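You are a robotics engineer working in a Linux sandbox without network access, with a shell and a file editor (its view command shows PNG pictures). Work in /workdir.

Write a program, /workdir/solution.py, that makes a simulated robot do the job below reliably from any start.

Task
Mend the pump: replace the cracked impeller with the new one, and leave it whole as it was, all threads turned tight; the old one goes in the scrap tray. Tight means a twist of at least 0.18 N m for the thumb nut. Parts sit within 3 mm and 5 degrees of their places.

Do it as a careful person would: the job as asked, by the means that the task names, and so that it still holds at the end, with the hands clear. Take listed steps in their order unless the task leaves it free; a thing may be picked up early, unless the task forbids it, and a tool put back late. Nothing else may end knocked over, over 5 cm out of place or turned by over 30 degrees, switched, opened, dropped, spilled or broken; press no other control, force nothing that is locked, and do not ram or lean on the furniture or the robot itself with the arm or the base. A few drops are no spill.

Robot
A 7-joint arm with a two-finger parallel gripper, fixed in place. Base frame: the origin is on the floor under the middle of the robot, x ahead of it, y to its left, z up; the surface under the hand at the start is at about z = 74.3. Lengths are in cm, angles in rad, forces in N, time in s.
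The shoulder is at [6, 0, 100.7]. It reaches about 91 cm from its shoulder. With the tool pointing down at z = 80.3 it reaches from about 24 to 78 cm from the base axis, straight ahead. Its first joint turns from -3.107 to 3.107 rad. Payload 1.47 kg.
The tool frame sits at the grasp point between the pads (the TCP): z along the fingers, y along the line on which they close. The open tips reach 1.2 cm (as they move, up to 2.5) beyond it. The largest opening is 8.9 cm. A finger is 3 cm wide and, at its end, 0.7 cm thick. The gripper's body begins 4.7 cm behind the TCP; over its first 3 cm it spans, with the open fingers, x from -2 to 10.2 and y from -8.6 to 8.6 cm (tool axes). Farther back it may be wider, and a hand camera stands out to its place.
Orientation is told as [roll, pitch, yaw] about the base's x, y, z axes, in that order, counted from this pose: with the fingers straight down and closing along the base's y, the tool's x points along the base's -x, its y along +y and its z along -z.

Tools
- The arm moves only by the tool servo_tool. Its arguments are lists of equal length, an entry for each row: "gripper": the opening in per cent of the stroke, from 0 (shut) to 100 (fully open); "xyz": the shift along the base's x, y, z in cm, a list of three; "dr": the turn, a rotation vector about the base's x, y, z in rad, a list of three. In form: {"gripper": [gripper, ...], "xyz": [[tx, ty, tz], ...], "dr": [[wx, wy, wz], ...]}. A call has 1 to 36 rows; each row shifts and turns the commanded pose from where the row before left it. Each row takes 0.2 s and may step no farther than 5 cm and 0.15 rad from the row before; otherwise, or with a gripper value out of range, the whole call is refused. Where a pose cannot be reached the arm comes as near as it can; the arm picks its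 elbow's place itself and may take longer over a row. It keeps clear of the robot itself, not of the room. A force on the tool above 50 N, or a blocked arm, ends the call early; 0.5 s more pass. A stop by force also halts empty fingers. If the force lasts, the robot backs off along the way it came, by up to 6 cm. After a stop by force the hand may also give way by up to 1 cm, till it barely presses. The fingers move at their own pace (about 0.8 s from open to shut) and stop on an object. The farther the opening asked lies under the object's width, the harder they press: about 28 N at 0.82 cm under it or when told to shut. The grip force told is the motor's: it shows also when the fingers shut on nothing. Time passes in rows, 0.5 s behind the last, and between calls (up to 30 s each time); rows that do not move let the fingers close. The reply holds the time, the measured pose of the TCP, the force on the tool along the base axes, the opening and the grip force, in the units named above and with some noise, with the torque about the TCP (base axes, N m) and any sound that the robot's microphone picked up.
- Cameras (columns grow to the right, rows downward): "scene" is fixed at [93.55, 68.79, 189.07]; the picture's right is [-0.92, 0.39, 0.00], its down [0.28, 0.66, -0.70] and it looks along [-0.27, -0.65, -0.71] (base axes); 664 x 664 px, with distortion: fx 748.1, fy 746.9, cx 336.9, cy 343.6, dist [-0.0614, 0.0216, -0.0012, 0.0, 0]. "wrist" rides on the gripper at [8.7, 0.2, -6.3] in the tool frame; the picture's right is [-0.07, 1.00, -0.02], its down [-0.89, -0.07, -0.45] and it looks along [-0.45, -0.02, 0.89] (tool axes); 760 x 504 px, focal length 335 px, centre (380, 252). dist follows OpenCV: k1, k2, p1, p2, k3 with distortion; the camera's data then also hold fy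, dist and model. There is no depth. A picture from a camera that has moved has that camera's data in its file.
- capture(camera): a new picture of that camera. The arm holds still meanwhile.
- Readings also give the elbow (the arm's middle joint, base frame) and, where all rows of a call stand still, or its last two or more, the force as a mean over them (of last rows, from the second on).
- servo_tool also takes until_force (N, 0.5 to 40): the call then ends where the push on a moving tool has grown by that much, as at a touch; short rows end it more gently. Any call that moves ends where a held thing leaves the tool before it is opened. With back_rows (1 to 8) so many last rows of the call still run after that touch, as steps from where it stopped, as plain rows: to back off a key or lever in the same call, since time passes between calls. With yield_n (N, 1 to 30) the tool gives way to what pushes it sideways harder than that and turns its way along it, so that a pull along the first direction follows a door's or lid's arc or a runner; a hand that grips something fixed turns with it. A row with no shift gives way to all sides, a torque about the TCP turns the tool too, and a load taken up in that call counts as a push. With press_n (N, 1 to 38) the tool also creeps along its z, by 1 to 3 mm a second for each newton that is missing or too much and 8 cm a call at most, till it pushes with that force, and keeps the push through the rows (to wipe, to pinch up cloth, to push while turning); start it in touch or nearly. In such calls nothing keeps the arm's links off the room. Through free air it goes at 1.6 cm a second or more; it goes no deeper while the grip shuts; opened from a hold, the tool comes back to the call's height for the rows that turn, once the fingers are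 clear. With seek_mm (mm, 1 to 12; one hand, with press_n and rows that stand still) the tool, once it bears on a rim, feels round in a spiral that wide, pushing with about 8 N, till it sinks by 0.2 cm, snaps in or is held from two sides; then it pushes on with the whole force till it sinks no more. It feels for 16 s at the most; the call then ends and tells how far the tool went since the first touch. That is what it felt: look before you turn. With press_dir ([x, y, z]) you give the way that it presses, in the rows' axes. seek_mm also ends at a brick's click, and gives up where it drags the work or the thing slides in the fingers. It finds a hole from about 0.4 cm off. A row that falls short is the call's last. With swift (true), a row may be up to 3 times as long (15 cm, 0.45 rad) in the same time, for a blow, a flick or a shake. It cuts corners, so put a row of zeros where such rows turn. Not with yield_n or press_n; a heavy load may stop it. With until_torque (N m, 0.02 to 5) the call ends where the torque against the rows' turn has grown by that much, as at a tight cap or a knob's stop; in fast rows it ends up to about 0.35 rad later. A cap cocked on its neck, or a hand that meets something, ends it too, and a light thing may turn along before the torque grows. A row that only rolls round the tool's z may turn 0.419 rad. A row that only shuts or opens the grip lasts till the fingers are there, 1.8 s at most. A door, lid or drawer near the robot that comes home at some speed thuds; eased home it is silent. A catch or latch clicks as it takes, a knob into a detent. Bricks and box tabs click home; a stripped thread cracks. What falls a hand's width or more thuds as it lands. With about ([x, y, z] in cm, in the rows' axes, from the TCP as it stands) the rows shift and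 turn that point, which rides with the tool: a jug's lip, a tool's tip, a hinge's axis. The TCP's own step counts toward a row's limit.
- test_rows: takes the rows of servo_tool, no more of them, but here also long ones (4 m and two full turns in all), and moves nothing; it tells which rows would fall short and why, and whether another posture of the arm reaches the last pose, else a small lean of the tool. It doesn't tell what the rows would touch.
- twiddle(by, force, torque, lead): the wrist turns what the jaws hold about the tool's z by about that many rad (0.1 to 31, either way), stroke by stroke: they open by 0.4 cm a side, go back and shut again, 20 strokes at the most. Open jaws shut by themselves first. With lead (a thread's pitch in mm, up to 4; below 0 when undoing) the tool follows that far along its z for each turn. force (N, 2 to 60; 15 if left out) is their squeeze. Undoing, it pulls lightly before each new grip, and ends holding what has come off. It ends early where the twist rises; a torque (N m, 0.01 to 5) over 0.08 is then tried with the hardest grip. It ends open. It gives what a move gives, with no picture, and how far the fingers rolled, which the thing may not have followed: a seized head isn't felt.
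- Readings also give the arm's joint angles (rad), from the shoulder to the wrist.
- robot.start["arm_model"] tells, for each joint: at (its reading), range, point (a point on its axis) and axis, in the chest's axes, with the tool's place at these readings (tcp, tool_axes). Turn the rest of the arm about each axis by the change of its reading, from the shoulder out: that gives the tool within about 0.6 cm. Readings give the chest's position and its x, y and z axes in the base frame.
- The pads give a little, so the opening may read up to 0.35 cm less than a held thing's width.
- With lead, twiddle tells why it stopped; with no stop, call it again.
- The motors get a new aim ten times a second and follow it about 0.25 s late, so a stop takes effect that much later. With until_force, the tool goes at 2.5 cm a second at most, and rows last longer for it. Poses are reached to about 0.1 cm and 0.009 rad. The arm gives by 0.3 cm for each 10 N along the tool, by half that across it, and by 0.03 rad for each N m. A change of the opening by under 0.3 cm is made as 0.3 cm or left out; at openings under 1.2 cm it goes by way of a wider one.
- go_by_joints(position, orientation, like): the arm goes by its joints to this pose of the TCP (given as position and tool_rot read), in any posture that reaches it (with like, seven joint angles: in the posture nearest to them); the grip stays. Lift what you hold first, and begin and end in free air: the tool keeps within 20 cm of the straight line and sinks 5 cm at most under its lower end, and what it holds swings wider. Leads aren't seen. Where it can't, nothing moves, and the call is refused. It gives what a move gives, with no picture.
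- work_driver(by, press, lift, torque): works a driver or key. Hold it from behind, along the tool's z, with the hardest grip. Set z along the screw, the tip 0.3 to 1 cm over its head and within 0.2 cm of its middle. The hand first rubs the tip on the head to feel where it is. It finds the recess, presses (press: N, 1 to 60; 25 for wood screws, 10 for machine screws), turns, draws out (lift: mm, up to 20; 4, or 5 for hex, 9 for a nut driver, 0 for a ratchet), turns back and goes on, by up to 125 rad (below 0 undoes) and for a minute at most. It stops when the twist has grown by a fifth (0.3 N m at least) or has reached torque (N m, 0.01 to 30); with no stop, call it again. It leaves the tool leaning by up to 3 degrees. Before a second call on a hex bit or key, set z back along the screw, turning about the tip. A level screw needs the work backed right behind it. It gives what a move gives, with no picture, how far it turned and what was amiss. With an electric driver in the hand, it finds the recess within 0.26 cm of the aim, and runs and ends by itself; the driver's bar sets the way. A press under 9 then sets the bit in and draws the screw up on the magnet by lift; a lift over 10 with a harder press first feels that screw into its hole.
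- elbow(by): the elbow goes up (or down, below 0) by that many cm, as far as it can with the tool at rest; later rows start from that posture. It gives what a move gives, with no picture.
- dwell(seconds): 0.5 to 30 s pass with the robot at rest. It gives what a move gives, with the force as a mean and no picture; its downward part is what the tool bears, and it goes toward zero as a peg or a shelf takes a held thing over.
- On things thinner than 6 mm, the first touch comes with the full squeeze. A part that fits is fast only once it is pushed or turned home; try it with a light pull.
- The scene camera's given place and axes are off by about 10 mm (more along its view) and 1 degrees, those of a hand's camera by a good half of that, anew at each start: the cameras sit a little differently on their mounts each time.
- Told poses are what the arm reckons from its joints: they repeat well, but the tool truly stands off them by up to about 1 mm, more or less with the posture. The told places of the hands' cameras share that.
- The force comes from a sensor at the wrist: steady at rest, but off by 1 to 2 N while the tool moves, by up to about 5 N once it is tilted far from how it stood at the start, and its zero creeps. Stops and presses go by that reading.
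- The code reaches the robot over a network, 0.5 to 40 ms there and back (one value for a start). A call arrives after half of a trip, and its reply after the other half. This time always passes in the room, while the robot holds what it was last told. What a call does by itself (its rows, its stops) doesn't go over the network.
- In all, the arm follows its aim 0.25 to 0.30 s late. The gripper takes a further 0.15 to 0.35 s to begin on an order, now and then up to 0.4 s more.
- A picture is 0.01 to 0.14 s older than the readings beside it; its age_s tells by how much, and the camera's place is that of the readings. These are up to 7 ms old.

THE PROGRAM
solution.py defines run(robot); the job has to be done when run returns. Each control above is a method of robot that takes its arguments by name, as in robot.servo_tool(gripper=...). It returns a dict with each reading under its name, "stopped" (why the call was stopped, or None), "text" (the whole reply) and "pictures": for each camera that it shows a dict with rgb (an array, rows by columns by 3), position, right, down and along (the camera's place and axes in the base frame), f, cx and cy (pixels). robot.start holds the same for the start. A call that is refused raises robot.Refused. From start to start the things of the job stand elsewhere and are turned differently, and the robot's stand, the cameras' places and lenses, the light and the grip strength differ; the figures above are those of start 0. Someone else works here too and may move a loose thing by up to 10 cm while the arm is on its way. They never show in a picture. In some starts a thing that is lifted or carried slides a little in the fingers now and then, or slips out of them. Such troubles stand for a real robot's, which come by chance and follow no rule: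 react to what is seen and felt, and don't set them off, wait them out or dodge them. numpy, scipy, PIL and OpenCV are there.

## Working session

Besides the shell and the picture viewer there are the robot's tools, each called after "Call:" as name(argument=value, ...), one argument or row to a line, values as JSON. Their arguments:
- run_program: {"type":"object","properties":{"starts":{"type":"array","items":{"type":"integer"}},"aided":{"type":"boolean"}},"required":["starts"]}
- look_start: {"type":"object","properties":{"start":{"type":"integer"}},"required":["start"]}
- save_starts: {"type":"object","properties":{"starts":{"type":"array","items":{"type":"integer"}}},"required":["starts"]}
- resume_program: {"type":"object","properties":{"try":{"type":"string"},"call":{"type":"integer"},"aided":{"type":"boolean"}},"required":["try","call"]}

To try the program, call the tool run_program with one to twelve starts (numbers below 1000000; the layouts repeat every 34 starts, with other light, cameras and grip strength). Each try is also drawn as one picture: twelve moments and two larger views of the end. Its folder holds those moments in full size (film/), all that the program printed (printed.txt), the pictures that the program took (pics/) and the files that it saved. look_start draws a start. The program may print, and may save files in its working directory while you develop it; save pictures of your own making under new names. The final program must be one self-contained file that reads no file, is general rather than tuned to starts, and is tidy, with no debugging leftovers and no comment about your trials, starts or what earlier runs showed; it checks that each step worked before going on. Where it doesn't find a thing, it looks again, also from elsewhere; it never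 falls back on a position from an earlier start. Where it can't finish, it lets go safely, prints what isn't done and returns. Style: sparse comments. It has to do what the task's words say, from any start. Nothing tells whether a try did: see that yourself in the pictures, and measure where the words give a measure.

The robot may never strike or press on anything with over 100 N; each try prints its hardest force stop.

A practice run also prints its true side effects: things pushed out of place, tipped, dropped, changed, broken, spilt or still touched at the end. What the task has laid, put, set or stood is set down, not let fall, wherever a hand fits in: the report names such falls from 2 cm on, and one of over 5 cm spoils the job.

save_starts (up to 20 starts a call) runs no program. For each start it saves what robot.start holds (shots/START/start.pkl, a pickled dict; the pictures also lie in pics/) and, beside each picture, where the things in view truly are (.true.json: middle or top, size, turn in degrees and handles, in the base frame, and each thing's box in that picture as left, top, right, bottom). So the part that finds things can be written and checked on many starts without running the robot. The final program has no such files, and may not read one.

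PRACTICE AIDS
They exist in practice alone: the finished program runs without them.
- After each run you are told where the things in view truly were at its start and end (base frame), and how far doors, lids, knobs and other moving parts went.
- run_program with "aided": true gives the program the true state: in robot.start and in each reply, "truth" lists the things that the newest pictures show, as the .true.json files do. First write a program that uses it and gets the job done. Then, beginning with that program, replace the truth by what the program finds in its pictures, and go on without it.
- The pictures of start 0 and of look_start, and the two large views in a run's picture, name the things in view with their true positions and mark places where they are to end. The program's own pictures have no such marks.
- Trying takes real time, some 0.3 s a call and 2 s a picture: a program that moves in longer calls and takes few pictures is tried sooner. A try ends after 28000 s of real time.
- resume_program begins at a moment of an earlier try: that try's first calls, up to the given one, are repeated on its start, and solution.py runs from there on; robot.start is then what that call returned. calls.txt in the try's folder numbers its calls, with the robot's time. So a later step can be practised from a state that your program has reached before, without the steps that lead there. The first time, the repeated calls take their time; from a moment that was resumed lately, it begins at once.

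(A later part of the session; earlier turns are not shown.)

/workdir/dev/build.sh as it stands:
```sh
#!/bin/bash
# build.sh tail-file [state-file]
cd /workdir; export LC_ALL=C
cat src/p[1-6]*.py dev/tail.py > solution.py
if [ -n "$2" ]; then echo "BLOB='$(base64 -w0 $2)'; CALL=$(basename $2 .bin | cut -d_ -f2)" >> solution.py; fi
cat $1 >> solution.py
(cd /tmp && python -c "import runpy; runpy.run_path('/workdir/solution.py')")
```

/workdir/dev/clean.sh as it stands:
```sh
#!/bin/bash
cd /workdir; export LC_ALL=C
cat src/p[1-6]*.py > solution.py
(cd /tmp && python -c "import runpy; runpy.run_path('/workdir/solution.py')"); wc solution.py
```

```bash
cd /workdir && cat dev/x8.py && dev/build.sh dev/x8.py runs/042_start6024/state_160.bin && wc -l solution.py
```

```text
def run(robot):
    j=restore(robot,BLOB,CALL); b=j.bench; p=b.strainer; arm=j.arm
    def topple():
        # stand it where there is room, ears across the turning direction
        j.pick(p,True)
        pt=at_height(p.pose.p,b.table); yaw=j.turning_yaws(pt)[3]
        held=arm.tool.compose(p.in_hand).yaw-arm.yaw
        hy=min((yaw+np.pi/2-held,yaw-np.pi/2-held),key=lambda y:abs(arm.roll_at(pt,y)))
        j.set_down(p,pt,hy,0.6)
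        p.stance=p.stances[2]; take,lay=j.turning_poses(p,Pose(pt,yaw,j.scale))
        arm.jaws(7.0); j.travel(lay.p,yaw); arm.move(lay.shifted(UP*3),until_force=8); arm.move(lay.shifted(-UP*1.3*j.scale),step=0.4,until_force=4)
        arm.jaws(0); arm.rise(4); arm.move(take.shifted(UP*2.5),step=0.5); arm.touch(4); arm.jaws(7.0); arm.rise(8,step=0.5)
        p.pose=Pose(pt,yaw,j.scale)
    def guard(f,*a):
        def g():
            try: j.free_hand(); f(*a)
            except Trouble as e: log('!!!',e); print(e); raise
        persist(g)
    for k in range(2):
        log('=== topple'); guard(topple)
        for _ in range(2-k):
            log('=== plain'); guard(lambda:(j.pick(p,False),j.park(p)))
        log('=== right'); guard(lambda:(j.pick(p,True),j.park(p)))
    j.withdraw()
1931 solution.py
```

Call:
resume_program(
  try="042_start6024",
  call=160,
)

```text
start 6024: the program ran to its end; ended at 891 s after 201 calls; force stops 0; side effects: none; picture: runs/049_start6024/film.png
truly, at the start (base frame, cm): new impeller middle [40.7, -32.2, 76.3], turned 99.0 degrees; pump housing middle [53.2, -25.4, 88.9], turned -120.0 degrees; pump strainer middle [55.2, -26.5, 90.7], turned -120.0 degrees; thumb nut middle [58.4, -21.0, 90.7], turned -120.0 degrees; thumb nut middle [51.9, -32.0, 90.7], turned -120.0 degrees; sump scrap top [50.5, -46.5, 75.4], turned -138.0 degrees
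truly, at the end (base frame, cm): new impeller middle [40.7, -32.2, 76.3], turned 99.0 degrees; pump housing middle [53.3, -25.5, 88.9], turned -120.0 degrees; pump strainer middle [66.2, -7.6, 76.3], turned 60.0 degrees; thumb nut middle [59.5, -3.5, 75.8], turned 170.0 degrees; thumb nut middle [54.0, -4.9, 75.8], turned -175.0 degrees; cracked impeller middle [55.2, -26.5, 88.6], turned -120.0 degrees; sump scrap top [50.5, -46.5, 75.4], turned -138.0 degrees; leaflet middle [86.7, -24.5, 87.9], turned -111.0 degrees; green round brick middle [73.8, 20.7, 76.1], turned -113.0 degrees; white two-by-four brick middle [63.9, 24.1, 76.1], turned -146.0 degrees
```

```bash
cd /workdir && grep -E "seek|===|!!!" runs/049_start6024/log.txt | cut -c1-130; dev/clean.sh; awk 'length>120' solution.py; grep -n -E "DBG|Spy|BLOB|log\(" solution.py; wc -l solution.py; python3 -m pyflakes solution.py 2>&1 | head; md5sum solution.py
```

```text
=== topple
< seek  strainer True [st0.00] = 0.85 st0.00 <[66.33, -7.62, 75.07] yaw 60.0 tilt 0.0 s 0.992>  
< seek  strainer = 0.74 st0.00 <[66.38, -7.54, 75.09] yaw 60.0 tilt 0.0 s 0.992> (2.9s) 
=== plain
< seek  strainer True [st1.77] = 0.05 st1.77 <[64.04, -7.54, 75.07] yaw 82.0 tilt 0.0 s 0.992>  
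< seek  strainer = 0.72 st3.14 <[66.98, -12.94, 75.06] yaw 16.6 tilt 0.0 s 0.992> (71.9s) 
< seek  strainer = 0.62 st3.14 <[67.09, -13.03, 75.07] yaw 16.4 tilt 0.0 s 0.992> (3.0s) 
=== plain
< seek  strainer True [st3.14] = 0.79 st3.14 <[44.72, -8.71, 75.05] yaw 63.2 tilt 0.0 s 0.992>  
< seek  strainer = 0.56 st3.14 <[44.82, -8.65, 75.05] yaw 63.2 tilt 0.0 s 0.992> (3.1s) 
=== right
< seek  strainer True [st3.14] = 0.79 st3.14 <[44.69, -8.8, 75.05] yaw 62.7 tilt 0.0 s 0.992>  
< seek  strainer = 0.55 st3.14 <[44.74, -8.74, 75.05] yaw 62.6 tilt 0.0 s 0.992> (3.6s) 
< seek  strainer True [st1.77] = 0.27 st1.77 <[42.36, -7.46, 75.07] yaw -167.4 tilt 0.0 s 0.992>  
< seek  strainer = 0.85 st0.00 <[43.22, -7.33, 75.06] yaw 99.8 tilt 0.0 s 0.992>  
< seek  strainer = 0.77 st0.00 <[43.21, -7.25, 75.08] yaw 99.9 tilt 0.0 s 0.992> (3.4s) 
=== topple
< seek  strainer True [st0.00] = 0.83 st0.00 <[66.29, -7.63, 75.07] yaw 59.4 tilt 0.0 s 0.992>  
< seek  strainer = 0.73 st0.00 <[66.34, -7.53, 75.09] yaw 59.4 tilt 0.0 s 0.992> (3.2s) 
=== plain
< seek  strainer True [st1.77] = 0.05 st1.77 <[64.78, -8.5, 75.4] yaw 34.7 tilt 7.4 s 0.992>  
< seek  strainer = 0.69 st3.14 <[67.3, -13.54, 75.06] yaw 147.8 tilt 0.0 s 0.992> (73.0s) 
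< seek  strainer = 0.54 st3.14 <[67.33, -13.77, 75.07] yaw 147.7 tilt 0.0 s 0.992> (3.3s) 
=== right
< seek  strainer True [st3.14] = 0.80 st3.14 <[44.7, -8.89, 75.05] yaw 62.9 tilt 0.0 s 0.992>  
< seek  strainer = 0.56 st3.14 <[44.79, -8.79, 75.06] yaw 62.9 tilt 0.0 s 0.992> (3.5s) 
< seek  strainer True [st1.77] = -0.02 st1.77 <[45.37, -9.69, 75.07] yaw 148.8 tilt 0.0 s 0.992>  
< seek  strainer = 0.84 st0.00 <[48.18, -9.12, 75.07] yaw 56.8 tilt 0.0 s 0.992>  
< seek  strainer = 0.73 st0.00 <[48.34, -8.99, 75.09] yaw 56.8 tilt 0.0 s 0.992> (2.8s) 
 1822  9649 84624 solution.py
409:        self.tone = np.log(cv2.GaussianBlur(self.rgb.astype(np.float32), (0, 0), 0.7) + 25)
1822 solution.py
python3.13: No module named pyflakes
19ac524f3749f4a81b0bf1c12f8a96a7  solution.py
```

```bash
cd /workdir && cat src/p6c_job.py src/p5_arm.py
```

```text
    # ------------------------------------------------------------ stripping the pump

    def entry(self, part):
        """How far over its seat a part meets the shaft or the studs."""
        return ((SHAFT_TOP if part in self.bench.impellers else STUD_TOP) - part.seat.p[2]) * self.scale

    def take_seated(self, part, yaw):
        part.pose = Pose(self.bench.home(part).p, part.pose.yaw, self.scale)
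        if not (self.hover(part, Grip(yaw)) and self.close_on(part, Grip(yaw))):
            raise Mishap(f"the {part.name} could not be gripped")

    def regrip(self, nut, roll):
        """Lets go of a nut on its stud, rolls the wrist round and takes the nut again."""
        arm = self.arm
        arm.jaws(self.opening_for(nut))
        target = self.grip_pose(nut, Grip(arm.yaw_at(nut.pose.p, roll)))
        if flat_distance(arm.tool.p, target.p) > 0.3:
            arm.settle(self.grip_pose(nut, Grip(arm.yaw)), 0.1)
        arm.spin(roll - arm.roll, rise=target.p[2] - arm.tool.p[2])
        arm.settle(target, 0.1)
        if not self.shut_on(nut):
            raise Mishap("a thumb nut is not on its stud")

    def unscrew(self, nut):
        arm, stroke = self.arm, 2 * Arm.ROLL
        rise = THREAD * stroke / (2 * np.pi)
        self.take_seated(nut, arm.yaw_at(nut.pose.p, -Arm.ROLL))
        for _ in range(16):
            arm.spin(stroke, rise)
            if arm.strain(0.35, 4):
                arm.rise(2.0, step=0.5)
                return
            nut.pose = nut.pose.shifted(UP * rise)
            self.regrip(nut, -Arm.ROLL)
        raise Trouble("a thumb nut does not come off")

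    def pull_off(self, part):
        arm = self.arm
        self.take_seated(part, self.work_yaw)
        free = arm.tool.p[2] + self.entry(part) + 0.2
        if part in self.bench.impellers or arm.rise(free - arm.tool.p[2], step=0.25, until_force=15):
            if not arm.strain(max(free - arm.tool.p[2], 0.2), 40):
                raise Mishap(f"the {part.name} does not come off")
        arm.rise(1.0, step=0.3)

    def unseat(self, part):
        if part in self.bench.nuts:
            self.unscrew(part)
        else:
            self.pull_off(part)

    def take_off(self, part):
        bench = self.bench
        self.free_hand()
        if part.in_hand is None:
            self.unseat(part)
        else:
            self.come_over(part, [])
            if not bench.on_pump(part.pose.p) and not bench.in_tray(part.pose.p):
                return
            self.pick(part, to_fit=False)
        self.park(part)

    def seat_views(self, part):
        """Views from just over a part's seat, each from another side."""
        for yaw in self.work_yaw + np.array([0.0, 0.8, -0.8]):
            part.pose = self.bench.home(part)
            self.hover(part, Grip(yaw))
            yield self.arm.look()

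    def read_shaft(self):
        """Sees by the old impeller's bore how the shaft is turned."""
        bench, old = self.bench, self.bench.old
        for view in self.seat_views(old):
            seen = bench.seek(view, old, True, [old.upright])
            if seen.merit > SURE:
                old.seat = bench.new.seat = Pose(old.seat.p, seen.pose.yaw - bench.pump.yaw)
                old.pose = bench.home(old)
                bench.note_colour(old, [view])
                return
        raise Trouble("the cracked impeller is not to be seen")

    def scrap(self, part):
        bench = self.bench
        self.free_hand()
        if part.in_hand is None:
            self.read_shaft()
            self.unseat(part)
        else:
            try:
                self.pick(part, to_fit=False)
            except Trouble:
                if self.arm.held or not bench.in_tray(part.pose.p):
                    raise
                return
        for slack in (1.5, 1.5, 2.0):
            self.locate_tray()
            point, yaws = bench.tray.p + UP * TRAY_FLOOR, self.work_yaw + np.arange(12) * np.pi / 6
            cost = self.placing_cost(part, [self.carrying(part, point, yaw) for yaw in yaws])
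            if self.set_down(part, point, yaws[cost.argmin()], slack):
                self.locate(part, [self.locate_tray()])
                break
        if self.arm.held or not bench.in_tray(part.pose.p):
            raise Mishap(f"the {part.name} is not in the tray")

    # ------------------------------------------------------------ building it up

    def seat_pose(self, part):
        """The tool's pose that holds the part on its seat. An impeller fits either way round."""
        turns = (0.0, np.pi) if part in self.bench.impellers else (0.0,)
        poses = [self.bench.home(part).spun(angle).compose(part.in_hand.inverse()) for angle in turns]
        return min(poses, key=lambda tool: abs(self.arm.roll_at(tool.p, hand_yaw(tool))))

    def insert(self, part):
        """Lowers a part onto the studs or the shaft, trying round about where it does not go on."""
        arm, entry, keyed = self.arm, self.entry(part), part in self.bench.impellers
        force, enough = (18, entry - 0.65) if keyed else (4, 0.28)
        self.travel(self.bench.pump.p, hand_yaw(self.seat_pose(part)))
        self.check_square(part)
        arm.move(self.seat_pose(part).shifted(UP * (entry + 1.2)), until_force=5)
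        for attempt in range(8):
            self.check_square(part)
            target = self.seat_pose(part).shifted(0.09 * np.sqrt(attempt) * heading(2.4 * attempt))
            arm.settle(target.shifted(UP * (entry + 0.6)), 0.1)
            arm.settle(target.shifted(UP * (entry + 0.25)), 0.04)
            arm.touch(entry + 0.7)
            if arm.tool.p[2] - target.p[2] > 0.2:
                arm.strain(target.p[2] + 0.15 - arm.tool.p[2], force)
            left = arm.tool.p[2] - target.p[2]
            if left < enough:
                self.let_go(part)
                return
            arm.rise(entry + 1.0 - left + 0.03 * force, step=0.4)
        raise Mishap(f"the {part.name} does not go on")

    def press_home(self, part, force):
        """Pushes on a fitted part's top with the shut fingers, and feels that it is right down."""
        arm, home = self.arm, self.bench.home(part)
        rim = 1.6 * (part is self.bench.housing) * arm.tool.R[:, 1]
        top = home.to_world(UP * part.upright.height) + at_height(rim, finger_reach(0))
        arm.jaws(0)
        arm.settle(arm.pointing_down(at_height(top, arm.tool.p[2]), arm.yaw), 0.1)
        for _ in range(3):
            met = arm.touch(arm.tool.p[2] - top[2] + 0.6)
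            if met and force:
                arm.strain(-2.0, force)
            left = arm.tool.p[2] - top[2]
            arm.rise(1.5)
            if met and abs(left) < 0.25:
                part.pose = home
                return
        raise Mishap(f"the {part.name} is not right down on its seat")

    def put_on(self, part, force):
        self.free_hand()
        self.pick(part, to_fit=True)
        self.insert(part)
        self.press_home(part, force)
        if not any(self.bench.shows_seated(view, part) for view in self.seat_views(part)):
            raise Mishap(f"the {part.name} sits askew")

    def start_nut(self, nut):
        """Sets a nut on its stud and turns it till the thread holds it."""
        arm, seat = self.arm, self.bench.home(nut).p
        yaw, tip = arm.yaw_at(seat, Arm.ROLL), seat + UP * self.entry(nut)
        for attempt in range(6):
            self.travel(seat, yaw)
            arm.move(self.carrying(nut, tip + UP * 1.0, yaw), until_force=5)
            self.check_square(nut)
            target = self.carrying(nut, tip + 0.07 * np.sqrt(attempt) * heading(2.4 * attempt), yaw)
            arm.settle(target.shifted(UP * 0.3), 0.04)
            arm.touch(1.2)
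            arm.rise(-0.2)
            axis = arm.tool.compose(nut.in_hand).p - arm.tool.p
            arm.spin(-5.2, -THREAD, pace=0.146, about=axis.tolist(), until_torque=0.12)
            height = arm.tool.compose(nut.in_hand).p[2]
            if not arm.strain(0.35, 5):
                nut.pose = Pose(at_height(seat, height), 0.0, self.scale)
                return
        self.rise_clear()
        raise Mishap("a thumb nut does not take on its thread")

    def run_down(self, nut):
        arm, stroke = self.arm, 2 * Arm.ROLL
        for _ in range(14):
            self.regrip(nut, Arm.ROLL)
            stopped = arm.spin(-stroke, -THREAD * stroke / (2 * np.pi), pace=0.25, until_torque=0.1)
            nut.pose = nut.pose.shifted(-UP * THREAD * (Arm.ROLL - arm.roll) / (2 * np.pi))
            if stopped and nut.pose.p[2] - self.bench.home(nut).p[2] < 0.3:
                break
        self.let_go(nut)

    def screw_on(self, nut):
        self.free_hand()
        self.pick(nut, to_fit=True)
        self.start_nut(nut)
        self.run_down(nut)
        self.press_home(nut, 0)

    def tighten(self, nut):
        """Turns a nut till it has stood the full twist three times."""
        arm, stood = self.arm, 0
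        self.free_hand()
        self.take_seated(nut, arm.yaw_at(nut.pose.p, 1.5))
        for torque in np.repeat(TWISTS, 5):
            arm.spin(-3.4, pace=0.1, until_torque=float(torque))
            stood += "torque" in str(arm.reading["stopped"])
            if stood == 3:
                self.let_go(nut)
                return
            self.regrip(nut, 1.5)
        raise Mishap("a thumb nut does not come tight")

    # ------------------------------------------------------------ all of it

    def steps(self):
        bench = self.bench
        nuts = list(zip(("first", "second"), bench.nuts))
        return ([("find the pump, the new impeller and the tray", self.survey)]
                + [(f"take off the {which} thumb nut", partial(self.take_off, nut)) for which, nut in nuts]
                + [("take off the strainer", partial(self.take_off, bench.strainer)),
                   ("take off the housing", partial(self.take_off, bench.housing)),
                   ("put the cracked impeller in the tray", partial(self.scrap, bench.old)),
                   ("fit the new impeller", partial(self.put_on, bench.new, 36)),
                   ("fit the housing", partial(self.put_on, bench.housing, 8)),
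                   ("fit the strainer", partial(self.put_on, bench.strainer, 8))]
                + [(f"screw on the {which} thumb nut", partial(self.screw_on, nut)) for which, nut in nuts]
                + [(f"tighten the {which} thumb nut", partial(self.tighten, nut)) for which, nut in nuts])

    def withdraw(self):
        """Sets down whatever is held, and takes the hand well clear."""
        with suppress(Trouble, self.robot.Refused):
            self.free_hand()
        if self.bench.pump:
            with suppress(Trouble, self.robot.Refused):
                self.travel(self.arm.tool.p, self.arm.yaw, self.bench.top + 14)


def persist(step):
    for _ in range(7):
        with suppress(Mishap):
            return step()
    return step()


def run(robot):
    job = Job(robot)
    steps = job.steps()
    try:
        while steps:
            persist(steps[0][1])
            steps.pop(0)
        print("The pump is mended, and the cracked impeller is in the scrap tray.")
    except (Trouble, robot.Refused) as trouble:
        print(f"Stopped: {trouble}. Not done: {'; '.join(name for name, _ in steps)}.")
    job.withdraw()
# ---------------------------------------------------------------- the arm

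class Trouble(Exception):
    """A step that could not be done."""


class Mishap(Trouble):
    """A step that went wrong, and may be tried again."""


class Arm:
    WRIST = (7.6, 24.7)  # the wrist joint, from a TCP that points down: towards the base, and up
    STRETCH = 64.2       # shoulder to wrist joint, with the elbow not quite straight
    ROLL = 2.7           # the last joint's usable turn, either way

    def __init__(self, robot):
        self.robot, self.reading = robot, robot.start
        self.shoulder = np.array(robot.start["chest position"], float) + [6.0, 0.0, 0.0]
        self.opening, self.held = 100.0, None
        self.mount, self.tare = np.zeros(6), np.zeros(3)
        self.tool_in_camera = View(robot.start["pictures"]["wrist"]).told.inverse().compose(self.tool)

    @property
    def tool(self):
        turned = Rotation.from_euler("xyz", self.reading["tool_rot"]).as_matrix()
        return Pose(self.reading["position"], turned @ TOOL_DOWN)

    @property
    def yaw(self):
        return hand_yaw(self.tool)

    @property
    def gap(self):
        return self.reading["finger_gap"]

    @property
    def load(self):
        return self.reading["wrist_force"] - self.tare

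    @property
    def roll(self):
        joint = self.reading["joint angles"][6]
        return wrap(self.roll_at(self.tool.p, self.yaw) + joint) - joint

    def azimuth(self, point):
        return float(np.arctan2(point[1] - self.shoulder[1], point[0] - self.shoulder[0]))

    def roll_at(self, point, yaw):
        return wrap(yaw - self.azimuth(point) - np.pi)

    def yaw_at(self, point, roll):
        return self.azimuth(point) + np.pi + roll

    def reaches(self, tool):
        x, y, z = (tool.to_world(-self.WRIST[1] * UP) - self.shoulder) @ tool.R
        return np.hypot(np.hypot(x, y) - self.WRIST[0], z) < self.STRETCH

    def pointing_down(self, point, yaw):
        """The tool at a point, leaning outward as far as the reach needs it."""
        axis = np.cross(heading(self.azimuth(point)), UP)
        for lean in np.arange(0, 0.9, 0.02):
            tool = Pose(point, turn(axis * lean) @ yaw_matrix(yaw) @ TOOL_DOWN)
            if self.reaches(tool):
                return tool
        raise Trouble("a place is out of the arm's reach")

    def note(self, reading):
        """Takes in a reply; tells whether the call was stopped."""
        self.reading = reading
        if self.held and (self.gap < 0.6 or "left the tool" in str(reading["stopped"])):
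            part, self.held = self.held, None
            part.pose = self.tool.compose(part.in_hand)
            self.reading = self.robot.dwell(seconds=3)
            raise Mishap(f"the {part.name} slipped from the fingers")
        return bool(reading["stopped"])

    def fly(self, target):
        """Through free air to a pose, with the elbow up; tells whether it was stopped."""
        like = [self.azimuth(target.p), 0.3, 0.0, 1.3, 0.0, 1.3, -self.roll_at(target.p, hand_yaw(target))]
        angles = Rotation.from_matrix(target.R @ TOOL_DOWN).as_euler("xyz").tolist()
        try:
            stopped = self.note(self.robot.go_by_joints(position=target.p.tolist(), orientation=angles, like=like))
        except self.robot.Refused:
            stopped = self.move(target, step=2.5)
        if not stopped:
            self.tare = np.array(self.reading["wrist_force"], float)
        return stopped

    def rows(self, shifts, turns=None, **options):
        """Runs the rows; tells whether they were stopped."""
        shifts = np.reshape(shifts, (-1, 3)).astype(float)
        turns = np.zeros_like(shifts) if turns is None else np.reshape(turns, (-1, 3))
        for i in range(0, len(shifts), 36):
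            part = slice(i, i + 36)
            if self.note(self.robot.servo_tool(gripper=[self.opening] * len(shifts[part]),
                                               xyz=shifts[part].tolist(), dr=turns[part].tolist(), **options)):
                return True
        return False

    def move(self, target, step=4.0, **options):
        """Straight to a pose, round the way that the wrist allows; tells whether it was stopped."""
        start = self.tool
        swing = (self.yaw_at(target.p, self.roll_at(target.p, hand_yaw(target)))
                 - self.yaw_at(start.p, self.roll))
        tip = rotation_vector(yaw_matrix(-swing) @ target.R @ start.R.T)
        count = int(max(np.linalg.norm(target.p - start.p) / step, (abs(swing) + np.linalg.norm(tip)) / 0.145)) + 1
        frames = [yaw_matrix(swing * t) @ turn(tip * t) for t in np.linspace(0, 1, count + 1)]
        turns = [rotation_vector(b @ a.T) for a, b in zip(frames, frames[1:])]
        rest = [np.zeros(3)]
        return self.rows([(target.p - start.p) / count] * count + rest, turns + rest, **options)

    def settle(self, target, within=0.05):
        for _ in range(3):
            tool = self.tool
            if (flat_distance(tool.p, target.p) < within and abs(tool.p[2] - target.p[2]) < 3 * within
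                    and np.linalg.norm(rotation_vector(target.R @ tool.R.T)) < 0.12 * within):
                break
            self.move(target, step=1.0)

    def rise(self, by, step=2.0, **options):
        count = int(abs(by) / step) + 1
        return self.rows([UP * by / count] * count, **options)

    def touch(self, depth, force=3.0):
        """Creeps down till it pushes with this force, and eases off; tells whether the force came."""
        height = self.tool.p[2]
        if self.rise(-depth, step=max(0.1, depth / 35), until_force=force):
            return True
        if self.tool.p[2] > height - depth + 0.2:
            self.rise(self.tool.p[2] - height + depth)
        return False

    def shed(self, load):
        """Steps so as to be rid of this load. The arm gives most on a slant, upward and outward."""
        slant = UP + 0.5 * heading(self.azimuth(self.tool.p))
        self.rows(0.028 * load + 0.035 * slant * (slant @ load))

    def ease(self):
        for _ in range(6):
            if np.linalg.norm(self.load) > 3:
                self.shed(self.load * min(1, 15 / np.linalg.norm(self.load)))

    def strain(self, travel, force):
        """Pulls straight up ever harder (or pushes, for a travel below 0), with no side load.
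        Ends eased off, at that travel or that force; tells whether it went all the way."""
        goal, sense = self.tool.p[2] + travel, np.sign(travel)
        for _ in range(45):
            if sense * (self.tool.p[2] - goal) > 0 or -sense * self.load[2] > force:
                break
            self.shed(at_height(self.load, 4 * sense))
        went = sense * (self.tool.p[2] - goal) > 0
        self.ease()
        return went

    def spin(self, angle, rise=0.0, pace=0.41, **options):
        count = int(abs(angle) / pace) + 1
        return self.rows([UP * rise / count] * count, [UP * angle / count] * count, **options)

    def jaws(self, gap):
        self.opening = float(np.clip(100 * gap / STROKE, 0, 100))
        if gap > 0:
            self.held = None
        self.rows(np.zeros(3))

    def look(self):
        view = View(self.robot.capture(camera="wrist")["pictures"]["wrist"], None, self.gap, self.mount)
        view.tool = view.told.compose(self.tool_in_camera)
        return view
```

Call:
run_program(
  starts=[8000,8001,8002,8003,8004,8005,8006,8007,8008,8009,8010,8011],
)

```text
start 8000: the program ran to its end; ended at 1018 s after 553 calls; force stops 0; side effects: none; picture: runs/050_start8000/film.png
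truly, at the start (base frame, cm): new impeller middle [34.9, -29.7, 75.7], turned 65.0 degrees; pump housing middle [50.1, -31.4, 88.1], turned -135.0 degrees; pump strainer middle [51.7, -33.0, 89.9], turned -135.0 degrees; thumb nut middle [56.1, -28.5, 89.8], turned -135.0 degrees; thumb nut middle [47.3, -37.4, 89.8], turned -135.0 degrees; sump scrap top [31.0, -41.6, 74.8], turned -144.0 degrees
truly, at the end (base frame, cm): pump housing middle [50.2, -31.4, 88.1], turned -135.0 degrees; pump strainer middle [51.6, -32.9, 89.9], turned -135.0 degrees; thumb nut middle [56.1, -28.5, 89.8], turned 19.0 degrees; thumb nut middle [47.3, -37.4, 89.8], turned 49.0 degrees; cracked impeller middle [31.2, -41.7, 76.1], turned -135.0 degrees; sump scrap top [31.0, -41.6, 74.8], turned -144.0 degrees; scrap tray middle [31.0, -41.6, 75.7], turned -144.0 degrees
The pump is mended, and the cracked impeller is in the scrap tray.

start 8001: the program ran to its end; ended at 885 s after 481 calls; force stops 0; side effects: none; picture: runs/050_start8001/film.png
truly, at the start (base frame, cm): new impeller middle [39.0, -45.3, 74.7], turned 134.0 degrees; pump housing middle [53.7, -39.0, 86.7], turned -127.0 degrees; pump strainer middle [55.3, -40.3, 88.4], turned -127.0 degrees; thumb nut middle [58.9, -35.4, 88.3], turned -127.0 degrees; thumb nut middle [51.8, -45.1, 88.3], turned -127.0 degrees; sump scrap top [43.3, -61.0, 73.9], turned -125.0 degrees
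truly, at the end (base frame, cm): pump housing middle [53.7, -39.0, 86.7], turned -127.0 degrees; pump strainer middle [55.3, -40.2, 88.4], turned -127.0 degrees; thumb nut middle [58.9, -35.4, 88.3], turned -85.0 degrees; thumb nut middle [51.8, -45.1, 88.3], turned -82.0 degrees; cracked impeller middle [43.1, -61.0, 75.1], turned 173.0 degrees; sump scrap top [43.3, -61.0, 73.9], turned -125.0 degrees; scrap tray middle [43.3, -61.0, 74.7], turned -125.0 degrees; leaflet middle [84.5, -32.7, 86.1], turned -115.0 degrees
The pump is mended, and the cracked impeller is in the scrap tray.

start 8002: the program ran to its end; ended at 1028 s after 530 calls; force stops 0; side effects: none; picture: runs/050_start8002/film.png
truly, at the start (base frame, cm): new impeller middle [10.2, -40.3, 74.4], turned -124.0 degrees; pump housing middle [30.3, -48.1, 88.1], turned -150.0 degrees; pump strainer middle [31.5, -50.2, 90.1], turned -150.0 degrees; thumb nut middle [37.4, -46.7, 90.0], turned -150.0 degrees; thumb nut middle [25.5, -53.6, 90.0], turned -150.0 degrees; sump scrap top [17.0, -62.9, 73.4], turned 126.0 degrees; scrap tray middle [17.0, -62.9, 74.3], turned 126.0 degrees
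truly, at the end (base frame, cm): pump housing middle [30.2, -48.0, 88.1], turned -150.0 degrees; pump strainer middle [31.5, -50.2, 90.1], turned -150.0 degrees; thumb nut middle [37.4, -46.7, 90.0], turned -19.0 degrees; thumb nut middle [25.5, -53.6, 90.0], turned -7.0 degrees; cracked impeller middle [16.9, -62.9, 74.8], turned -30.0 degrees; sump scrap top [17.0, -62.9, 73.4], turned 126.0 degrees; scrap tray middle [17.0, -62.9, 74.3], turned 126.0 degrees
The pump is mended, and the cracked impeller is in the scrap tray.

start 8003: the program ran to its end; ended at 1033 s after 539 calls; force stops 0; side effects: none; picture: runs/050_start8003/film.png
truly, at the start (base frame, cm): new impeller middle [21.0, -47.9, 76.3], turned -78.0 degrees; pump housing middle [45.0, -38.8, 90.1], turned -138.0 degrees; pump strainer middle [46.7, -40.6, 92.1], turned -138.0 degrees; thumb nut middle [51.8, -36.0, 92.0], turned -138.0 degrees; thumb nut middle [41.5, -45.3, 92.0], turned -138.0 degrees; sump scrap top [36.1, -52.9, 76.1], turned 106.0 degrees
truly, at the end (base frame, cm): pump housing middle [45.0, -38.9, 90.1], turned -137.0 degrees; pump strainer middle [46.7, -40.6, 92.1], turned -138.0 degrees; thumb nut middle [51.8, -36.0, 92.0], turned 23.0 degrees; thumb nut middle [41.5, -45.3, 92.0], turned 17.0 degrees; cracked impeller middle [36.3, -53.2, 77.5], turned -18.0 degrees; sump scrap top [36.1, -52.9, 76.1], turned 106.0 degrees; scrap tray middle [36.1, -52.9, 76.9], turned 106.0 degrees
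The pump is mended, and the cracked impeller is in the scrap tray.

start 8004: the program ran to its end; ended at 946 s after 502 calls; force stops 0; side effects: none; picture: runs/050_start8004/film.png
truly, at the start (base frame, cm): new impeller middle [29.7, -36.9, 75.6], turned 32.0 degrees; pump housing middle [52.3, -24.7, 88.2], turned -131.0 degrees; pump strainer middle [53.9, -26.1, 90.0], turned -131.0 degrees; thumb nut middle [58.1, -21.4, 89.9], turned -131.0 degrees; thumb nut middle [49.8, -30.9, 89.9], turned -131.0 degrees; sump scrap top [40.1, -44.9, 74.7], turned 40.0 degrees
truly, at the end (base frame, cm): pump housing middle [52.3, -24.7, 88.2], turned -131.0 degrees; pump strainer middle [54.0, -26.1, 90.0], turned -131.0 degrees; thumb nut middle [58.1, -21.4, 89.9], turned 120.0 degrees; thumb nut middle [49.8, -30.9, 89.9], turned 122.0 degrees; cracked impeller middle [40.0, -44.9, 76.0], turned -101.0 degrees; sump scrap top [40.1, -44.9, 74.7], turned 40.0 degrees; scrap tray middle [40.1, -44.9, 75.6], turned 40.0 degrees; leaflet middle [81.5, -33.0, 87.4], turned -133.0 degrees
The pump is mended, and the cracked impeller is in the scrap tray.

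start 8005: the program ran to its end; ended at 1066 s after 567 calls; force stops 0; side effects: none; picture: runs/050_start8005/film.png
truly, at the start (base frame, cm): new impeller middle [44.5, -25.8, 74.8], turned 10.0 degrees; pump housing middle [60.6, -29.7, 87.9], turned -128.0 degrees; pump strainer middle [62.4, -31.1, 89.7], turned -128.0 degrees; thumb nut middle [66.4, -25.9, 89.6], turned -128.0 degrees; thumb nut middle [58.4, -36.3, 89.6], turned -128.0 degrees; sump scrap top [59.2, -54.1, 73.9], turned -163.0 degrees
truly, at the end (base frame, cm): pump housing middle [60.6, -29.7, 87.9], turned -128.0 degrees; pump strainer middle [62.4, -31.0, 89.7], turned -128.0 degrees; thumb nut middle [66.4, -25.9, 89.6], turned 55.0 degrees; thumb nut middle [58.4, -36.3, 89.6], turned 58.0 degrees; cracked impeller middle [58.7, -53.9, 75.2], turned -95.0 degrees; sump scrap top [59.2, -54.1, 73.9], turned -163.0 degrees; scrap tray middle [59.2, -54.1, 74.8], turned -163.0 degrees; leaflet middle [86.9, -32.1, 85.9], turned -130.0 degrees
The pump is mended, and the cracked impeller is in the scrap tray.

start 8006: the program ran to its end; ended at 988 s after 539 calls; force stops 0; side effects: none; picture: runs/050_start8006/film.png
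truly, at the start (base frame, cm): new impeller middle [48.2, -30.5, 75.8], turned -129.0 degrees; pump housing middle [62.3, -25.1, 89.4], turned -122.0 degrees; pump strainer middle [64.3, -26.4, 91.3], turned -122.0 degrees; thumb nut middle [67.9, -20.6, 91.2], turned -122.0 degrees; thumb nut middle [60.7, -32.1, 91.2], turned -122.0 degrees; sump scrap top [61.4, -49.9, 74.8], turned 129.0 degrees
truly, at the end (base frame, cm): pump housing middle [62.3, -25.1, 89.4], turned -122.0 degrees; pump strainer middle [64.3, -26.4, 91.3], turned -122.0 degrees; thumb nut middle [67.9, -20.6, 91.2], turned 48.0 degrees; thumb nut middle [60.7, -32.1, 91.2], turned 63.0 degrees; cracked impeller middle [61.3, -49.8, 76.2], turned -89.0 degrees; sump scrap top [61.4, -49.9, 74.8], turned 129.0 degrees; scrap tray middle [61.4, -49.9, 75.6], turned 129.0 degrees; leaflet middle [94.2, -14.3, 87.3], turned -123.0 degrees
The pump is mended, and the cracked impeller is in the scrap tray.

start 8007: the program ran to its end; ended at 972 s after 531 calls; force stops 0; side effects: none; picture: runs/050_start8007/film.png
truly, at the start (base frame, cm): new impeller middle [46.8, -27.3, 75.8], turned -142.0 degrees; pump housing middle [59.2, -28.2, 89.3], turned -125.0 degrees; pump strainer middle [61.1, -29.5, 91.2], turned -125.0 degrees; thumb nut middle [65.0, -24.0, 91.2], turned -125.0 degrees; thumb nut middle [57.2, -35.1, 91.2], turned -125.0 degrees; sump scrap top [44.9, -47.9, 74.8], turned -97.0 degrees
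truly, at the end (base frame, cm): pump housing middle [59.1, -28.2, 89.3], turned -125.0 degrees; pump strainer middle [61.0, -29.6, 91.2], turned -125.0 degrees; thumb nut middle [65.0, -24.0, 91.2], turned 162.0 degrees; thumb nut middle [57.2, -35.1, 91.2], turned -168.0 degrees; cracked impeller middle [44.2, -47.9, 76.2], turned -95.0 degrees; sump scrap top [44.9, -47.9, 74.8], turned -97.0 degrees; scrap tray middle [44.9, -47.9, 75.7], turned -97.0 degrees
The pump is mended, and the cracked impeller is in the scrap tray.

start 8008: the program ran to its end; ended at 993 s after 511 calls; force stops 0; side effects: none; picture: runs/050_start8008/film.png
truly, at the start (base frame, cm): new impeller middle [31.3, -29.4, 74.9], turned -97.0 degrees; pump housing middle [48.2, -38.3, 88.4], turned -136.0 degrees; pump strainer middle [49.8, -40.0, 90.3], turned -136.0 degrees; thumb nut middle [54.7, -35.3, 90.2], turned -136.0 degrees; thumb nut middle [45.0, -44.8, 90.2], turned -136.0 degrees; sump scrap top [35.1, -58.0, 73.9], turned -130.0 degrees
truly, at the end (base frame, cm): pump housing middle [48.2, -38.4, 88.4], turned -136.0 degrees; pump strainer middle [49.8, -40.0, 90.3], turned -136.0 degrees; thumb nut middle [54.7, -35.3, 90.2], turned -100.0 degrees; thumb nut middle [45.0, -44.8, 90.2], turned -104.0 degrees; cracked impeller middle [34.9, -58.2, 75.2], turned -136.0 degrees; sump scrap top [35.1, -58.0, 73.9], turned -130.0 degrees; scrap tray middle [35.1, -58.0, 74.7], turned -130.0 degrees
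The pump is mended, and the cracked impeller is in the scrap tray.

start 8009: the program ran to its end; ended at 1261 s after 561 calls; force stops 0; side effects: none; picture: runs/050_start8009/film.png
truly, at the start (base frame, cm): new impeller middle [30.7, -38.9, 74.5], turned 128.0 degrees; pump housing middle [41.9, -41.2, 87.4], turned -137.0 degrees; pump strainer middle [43.4, -42.8, 89.2], turned -137.0 degrees; thumb nut middle [48.2, -38.4, 89.2], turned -137.0 degrees; thumb nut middle [38.6, -47.2, 89.2], turned -137.0 degrees; sump scrap top [32.1, -62.4, 73.5], turned -53.0 degrees
truly, at the end (base frame, cm): pump housing middle [41.9, -41.2, 87.4], turned -137.0 degrees; pump strainer middle [43.5, -42.8, 89.2], turned -137.0 degrees; thumb nut middle [48.2, -38.4, 89.2], turned -122.0 degrees; thumb nut middle [38.6, -47.2, 89.2], turned 51.0 degrees; cracked impeller middle [32.0, -62.6, 74.8], turned -167.0 degrees; sump scrap top [32.1, -62.4, 73.5], turned -53.0 degrees; scrap tray middle [32.1, -62.4, 74.4], turned -53.0 degrees; leaflet middle [71.6, -47.7, 86.1], turned -125.0 degrees
The pump is mended, and the cracked impeller is in the scrap tray.

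start 8010: the program ran to its end; ended at 955 s after 529 calls; force stops 0; side effects: none; picture: runs/050_start8010/film.png
truly, at the start (base frame, cm): new impeller middle [30.8, -27.2, 75.8], turned -9.0 degrees; pump housing middle [42.5, -38.0, 88.4], turned -140.0 degrees; pump strainer middle [43.9, -39.7, 90.2], turned -140.0 degrees; thumb nut middle [48.8, -35.7, 90.2], turned -140.0 degrees; thumb nut middle [39.0, -43.8, 90.2], turned -140.0 degrees; sump scrap top [28.7, -54.8, 74.9], turned -176.0 degrees
truly, at the end (base frame, cm): pump housing middle [42.5, -38.1, 88.4], turned -140.0 degrees; pump strainer middle [43.9, -39.7, 90.2], turned -140.0 degrees; thumb nut middle [48.8, -35.7, 90.2], turned 66.0 degrees; thumb nut middle [39.0, -43.8, 90.2], turned 65.0 degrees; cracked impeller middle [28.6, -54.8, 76.1], turned -110.0 degrees; sump scrap top [28.7, -54.8, 74.9], turned -176.0 degrees; scrap tray middle [28.7, -54.8, 75.7], turned -176.0 degrees
The pump is mended, and the cracked impeller is in the scrap tray.

start 8011: the program ran to its end; ended at 909 s after 477 calls; force stops 0; side effects: none; picture: runs/050_start8011/film.png
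truly, at the start (base frame, cm): new impeller middle [43.9, -30.5, 75.6], turned -61.0 degrees; pump housing middle [59.9, -26.3, 88.5], turned -130.0 degrees; pump strainer middle [61.6, -27.7, 90.4], turned -130.0 degrees; thumb nut middle [65.8, -22.7, 90.3], turned -130.0 degrees; thumb nut middle [57.5, -32.7, 90.3], turned -130.0 degrees; sump scrap top [51.1, -43.5, 74.7], turned -132.0 degrees
truly, at the end (base frame, cm): pump housing middle [59.8, -26.4, 88.5], turned -130.0 degrees; pump strainer middle [61.7, -27.8, 90.4], turned -130.0 degrees; thumb nut middle [65.8, -22.7, 90.3], turned -85.0 degrees; thumb nut middle [57.5, -32.7, 90.3], turned -89.0 degrees; cracked impeller middle [51.1, -43.5, 76.0], turned -14.0 degrees; sump scrap top [51.1, -43.5, 74.7], turned -132.0 degrees; scrap tray middle [51.1, -43.5, 75.6], turned -132.0 degrees; leaflet middle [90.8, -24.9, 86.6], turned -115.0 degrees
The pump is mended, and the cracked impeller is in the scrap tray.
```

```bash
cd /workdir && cp solution.py dev/final_v3.py; grep -c dwell runs/050_*/calls.txt; grep -B1 dwell runs/050_*/calls.txt | cut -c1-220; tail -45 runs/050_start8009/calls.txt | cut -c1-200; cat runs/050_start8009/printed.txt; ls runs/050_start8009 runs/050_start8009/film; cat dev/t24.py
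```

```text
runs/050_start8000/calls.txt:3
runs/050_start8001/calls.txt:0
runs/050_start8002/calls.txt:0
runs/050_start8003/calls.txt:0
runs/050_start8004/calls.txt:0
runs/050_start8005/calls.txt:0
runs/050_start8006/calls.txt:1
runs/050_start8007/calls.txt:0
runs/050_start8008/calls.txt:0
runs/050_start8009/calls.txt:3
runs/050_start8010/calls.txt:0
runs/050_start8011/calls.txt:0
runs/050_start8000/calls.txt-75 177.7 s go_by_joints
runs/050_start8000/calls.txt:76 181.2 s dwell
--
runs/050_start8000/calls.txt-139 290.0 s servo_tool
runs/050_start8000/calls.txt:140 293.5 s dwell
--
runs/050_start8000/calls.txt-166 336.1 s go_by_joints
runs/050_start8000/calls.txt:167 339.6 s dwell
--
runs/050_start8006/calls.txt-91 188.4 s servo_tool
runs/050_start8006/calls.txt:92 191.9 s dwell
--
runs/050_start8009/calls.txt-74 181.3 s go_by_joints
runs/050_start8009/calls.txt:75 184.8 s dwell
--
runs/050_start8009/calls.txt-136 327.4 s servo_tool
runs/050_start8009/calls.txt:137 330.9 s dwell
--
runs/050_start8009/calls.txt-173 466.8 s servo_tool
runs/050_start8009/calls.txt:174 470.3 s dwell
517 1200.6 s servo_tool
518 1203.7 s servo_tool
519 1204.4 s servo_tool
520 1205.8 s servo_tool
521 1206.9 s servo_tool
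522 1212.1 s go_by_joints
523 1214.5 s servo_tool
524 1215.5 s servo_tool
525 1217.5 s servo_tool
526 1218.4 s servo_tool
527 1219.8 s servo_tool
528 1222.2 s servo_tool
529 1223.4 s servo_tool
530 1224.3 s servo_tool
531 1225.3 s servo_tool
532 1226.7 s servo_tool
533 1227.5 s servo_tool
534 1228.7 s servo_tool
535 1229.5 s servo_tool
536 1230.7 s servo_tool
537 1231.6 s servo_tool
538 1232.8 s servo_tool
539 1234.3 s servo_tool
540 1235.1 s servo_tool
541 1236.2 s servo_tool
542 1237.3 s go_by_joints
543 1239.7 s servo_tool
544 1240.7 s servo_tool
545 1242.7 s servo_tool
546 1243.6 s servo_tool
547 1245.0 s servo_tool
548 1247.1 s servo_tool
549 1248.3 s servo_tool
550 1249.1 s servo_tool
551 1250.0 s servo_tool
552 1251.4 s servo_tool
553 1252.3 s servo_tool
554 1253.4 s servo_tool
555 1254.2 s servo_tool
556 1255.6 s servo_tool
557 1256.4 s servo_tool
558 1257.6 s servo_tool
559 1259.2 s servo_tool
560 1260.3 s servo_tool
561 1261.3 s go_by_joints
The pump is mended, and the cracked impeller is in the scrap tray.
runs/050_start8009:
calls.txt
film
film.png
pics
printed.txt
solution.py

runs/050_start8009/film:
00_0s.png
01_49s.png
02_107s.png
03_134s.png
04_218s.png
05_272s.png
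06_422s.png
07_523s.png
08_723s.png
09_897s.png
10_1165s.png
11_1261s.png
exec(open('dev/lib.py').read())
def cleanpics(d):
    d='runs/'+d
    pics=sorted((f for f in glob.glob(d+'/pics/*.png') if '/000_' not in f),key=lambda f:int(f.split('/')[-1].split('_')[0]))
    calls=[int(l.split()[0]) for l in open(d+'/calls.txt') if 'capture' in l]
    return dict(zip(calls,pics))
if __name__=='__main__':
    P=cleanpics(sys.argv[1]); ns=[int(a) for a in sys.argv[2:]]
    ims=[cv2.putText(cv2.resize(loadpic(P[n])['rgb'],(456,302),interpolation=cv2.INTER_AREA),str(n),(5,20),0,0.7,(255,0,255),2) for n in ns]
    Image.fromarray(np.vstack([np.hstack(ims[i:i+4]) for i in range(0,len(ims),4)])).save('v/ins.png')
```

View /workdir/runs/050_start8009/film.png

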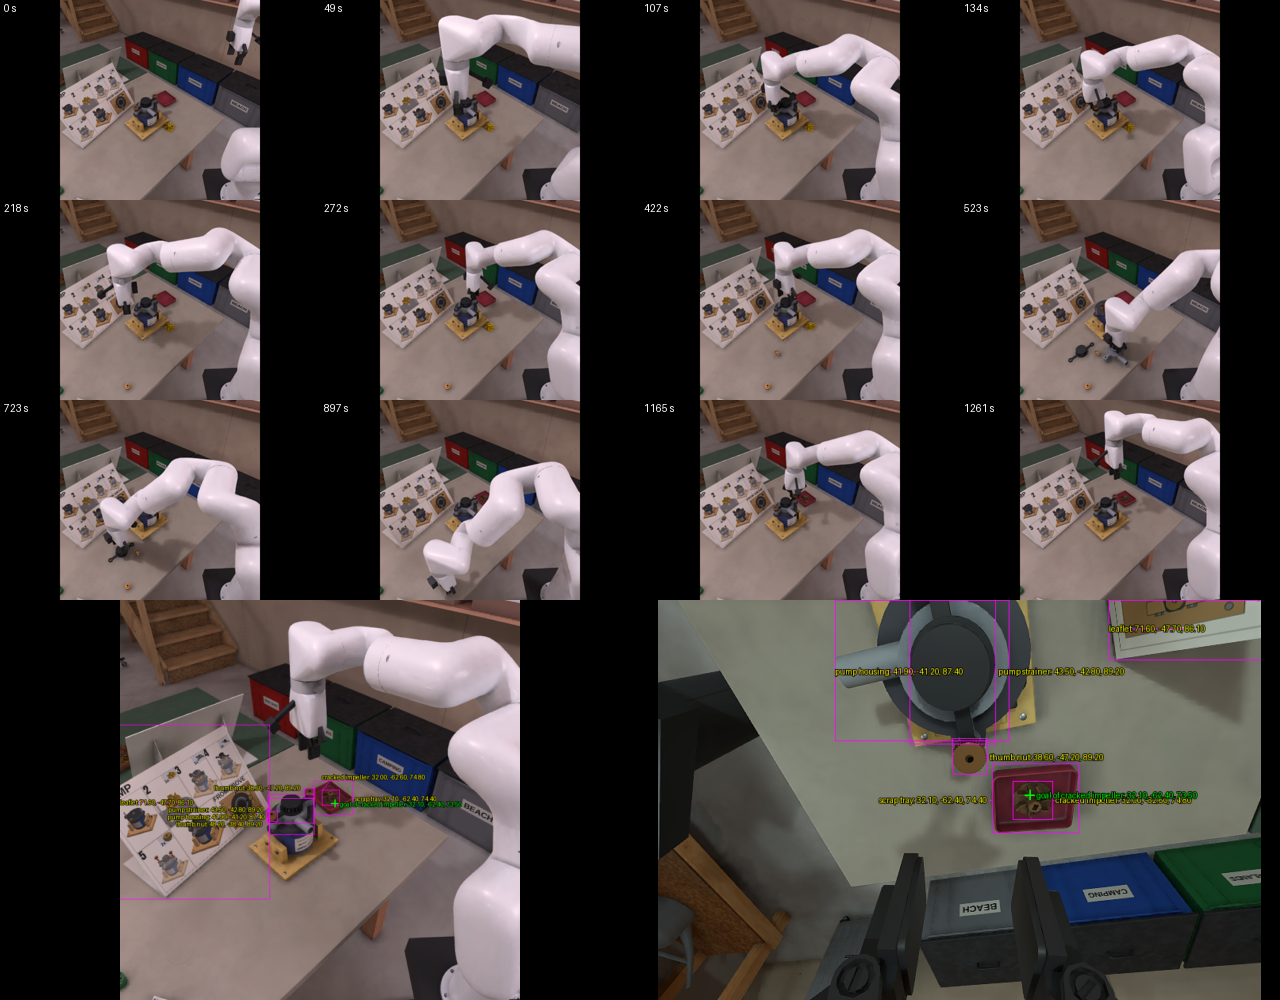

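```bash
cd /workdir && grep -l -i torque dev/x*.py; cat dev/x7.py; cat dev/build.sh; ls runs | grep 5014; cat runs/0*_start5014/printed.txt | head -40
```

```text
def run(robot):
    j=restore(robot,BLOB,CALL); p=j.arm.held; j.arm.held=None; p.pose=j.arm.tool.compose(p.in_hand)
    j.bench.nuts[0].pose.p[:2]=[64.1,-9.5]; j.bench.nuts[1].pose.p[:2]=[67.8,-4.8]
    def step():
        try: j.put_on(p,8)
        except Trouble as e: log('!!!',e); print(e); raise
    persist(step); j.withdraw()
#!/bin/bash
# build.sh tail-file [state-file]
cd /workdir; export LC_ALL=C
cat src/p[1-6]*.py dev/tail.py > solution.py
if [ -n "$2" ]; then echo "BLOB='$(base64 -w0 $2)'; CALL=$(basename $2 .bin | cut -d_ -f2)" >> solution.py; fi
cat $1 >> solution.py
(cd /tmp && python -c "import runpy; runpy.run_path('/workdir/solution.py')")
036_start5014
037_start5014
038_start5014
The pump is mended, and the cracked impeller is in the scrap tray.
The pump is mended, and the cracked impeller is in the scrap tray.
The pump is mended, and the cracked impeller is in the scrap tray.
```

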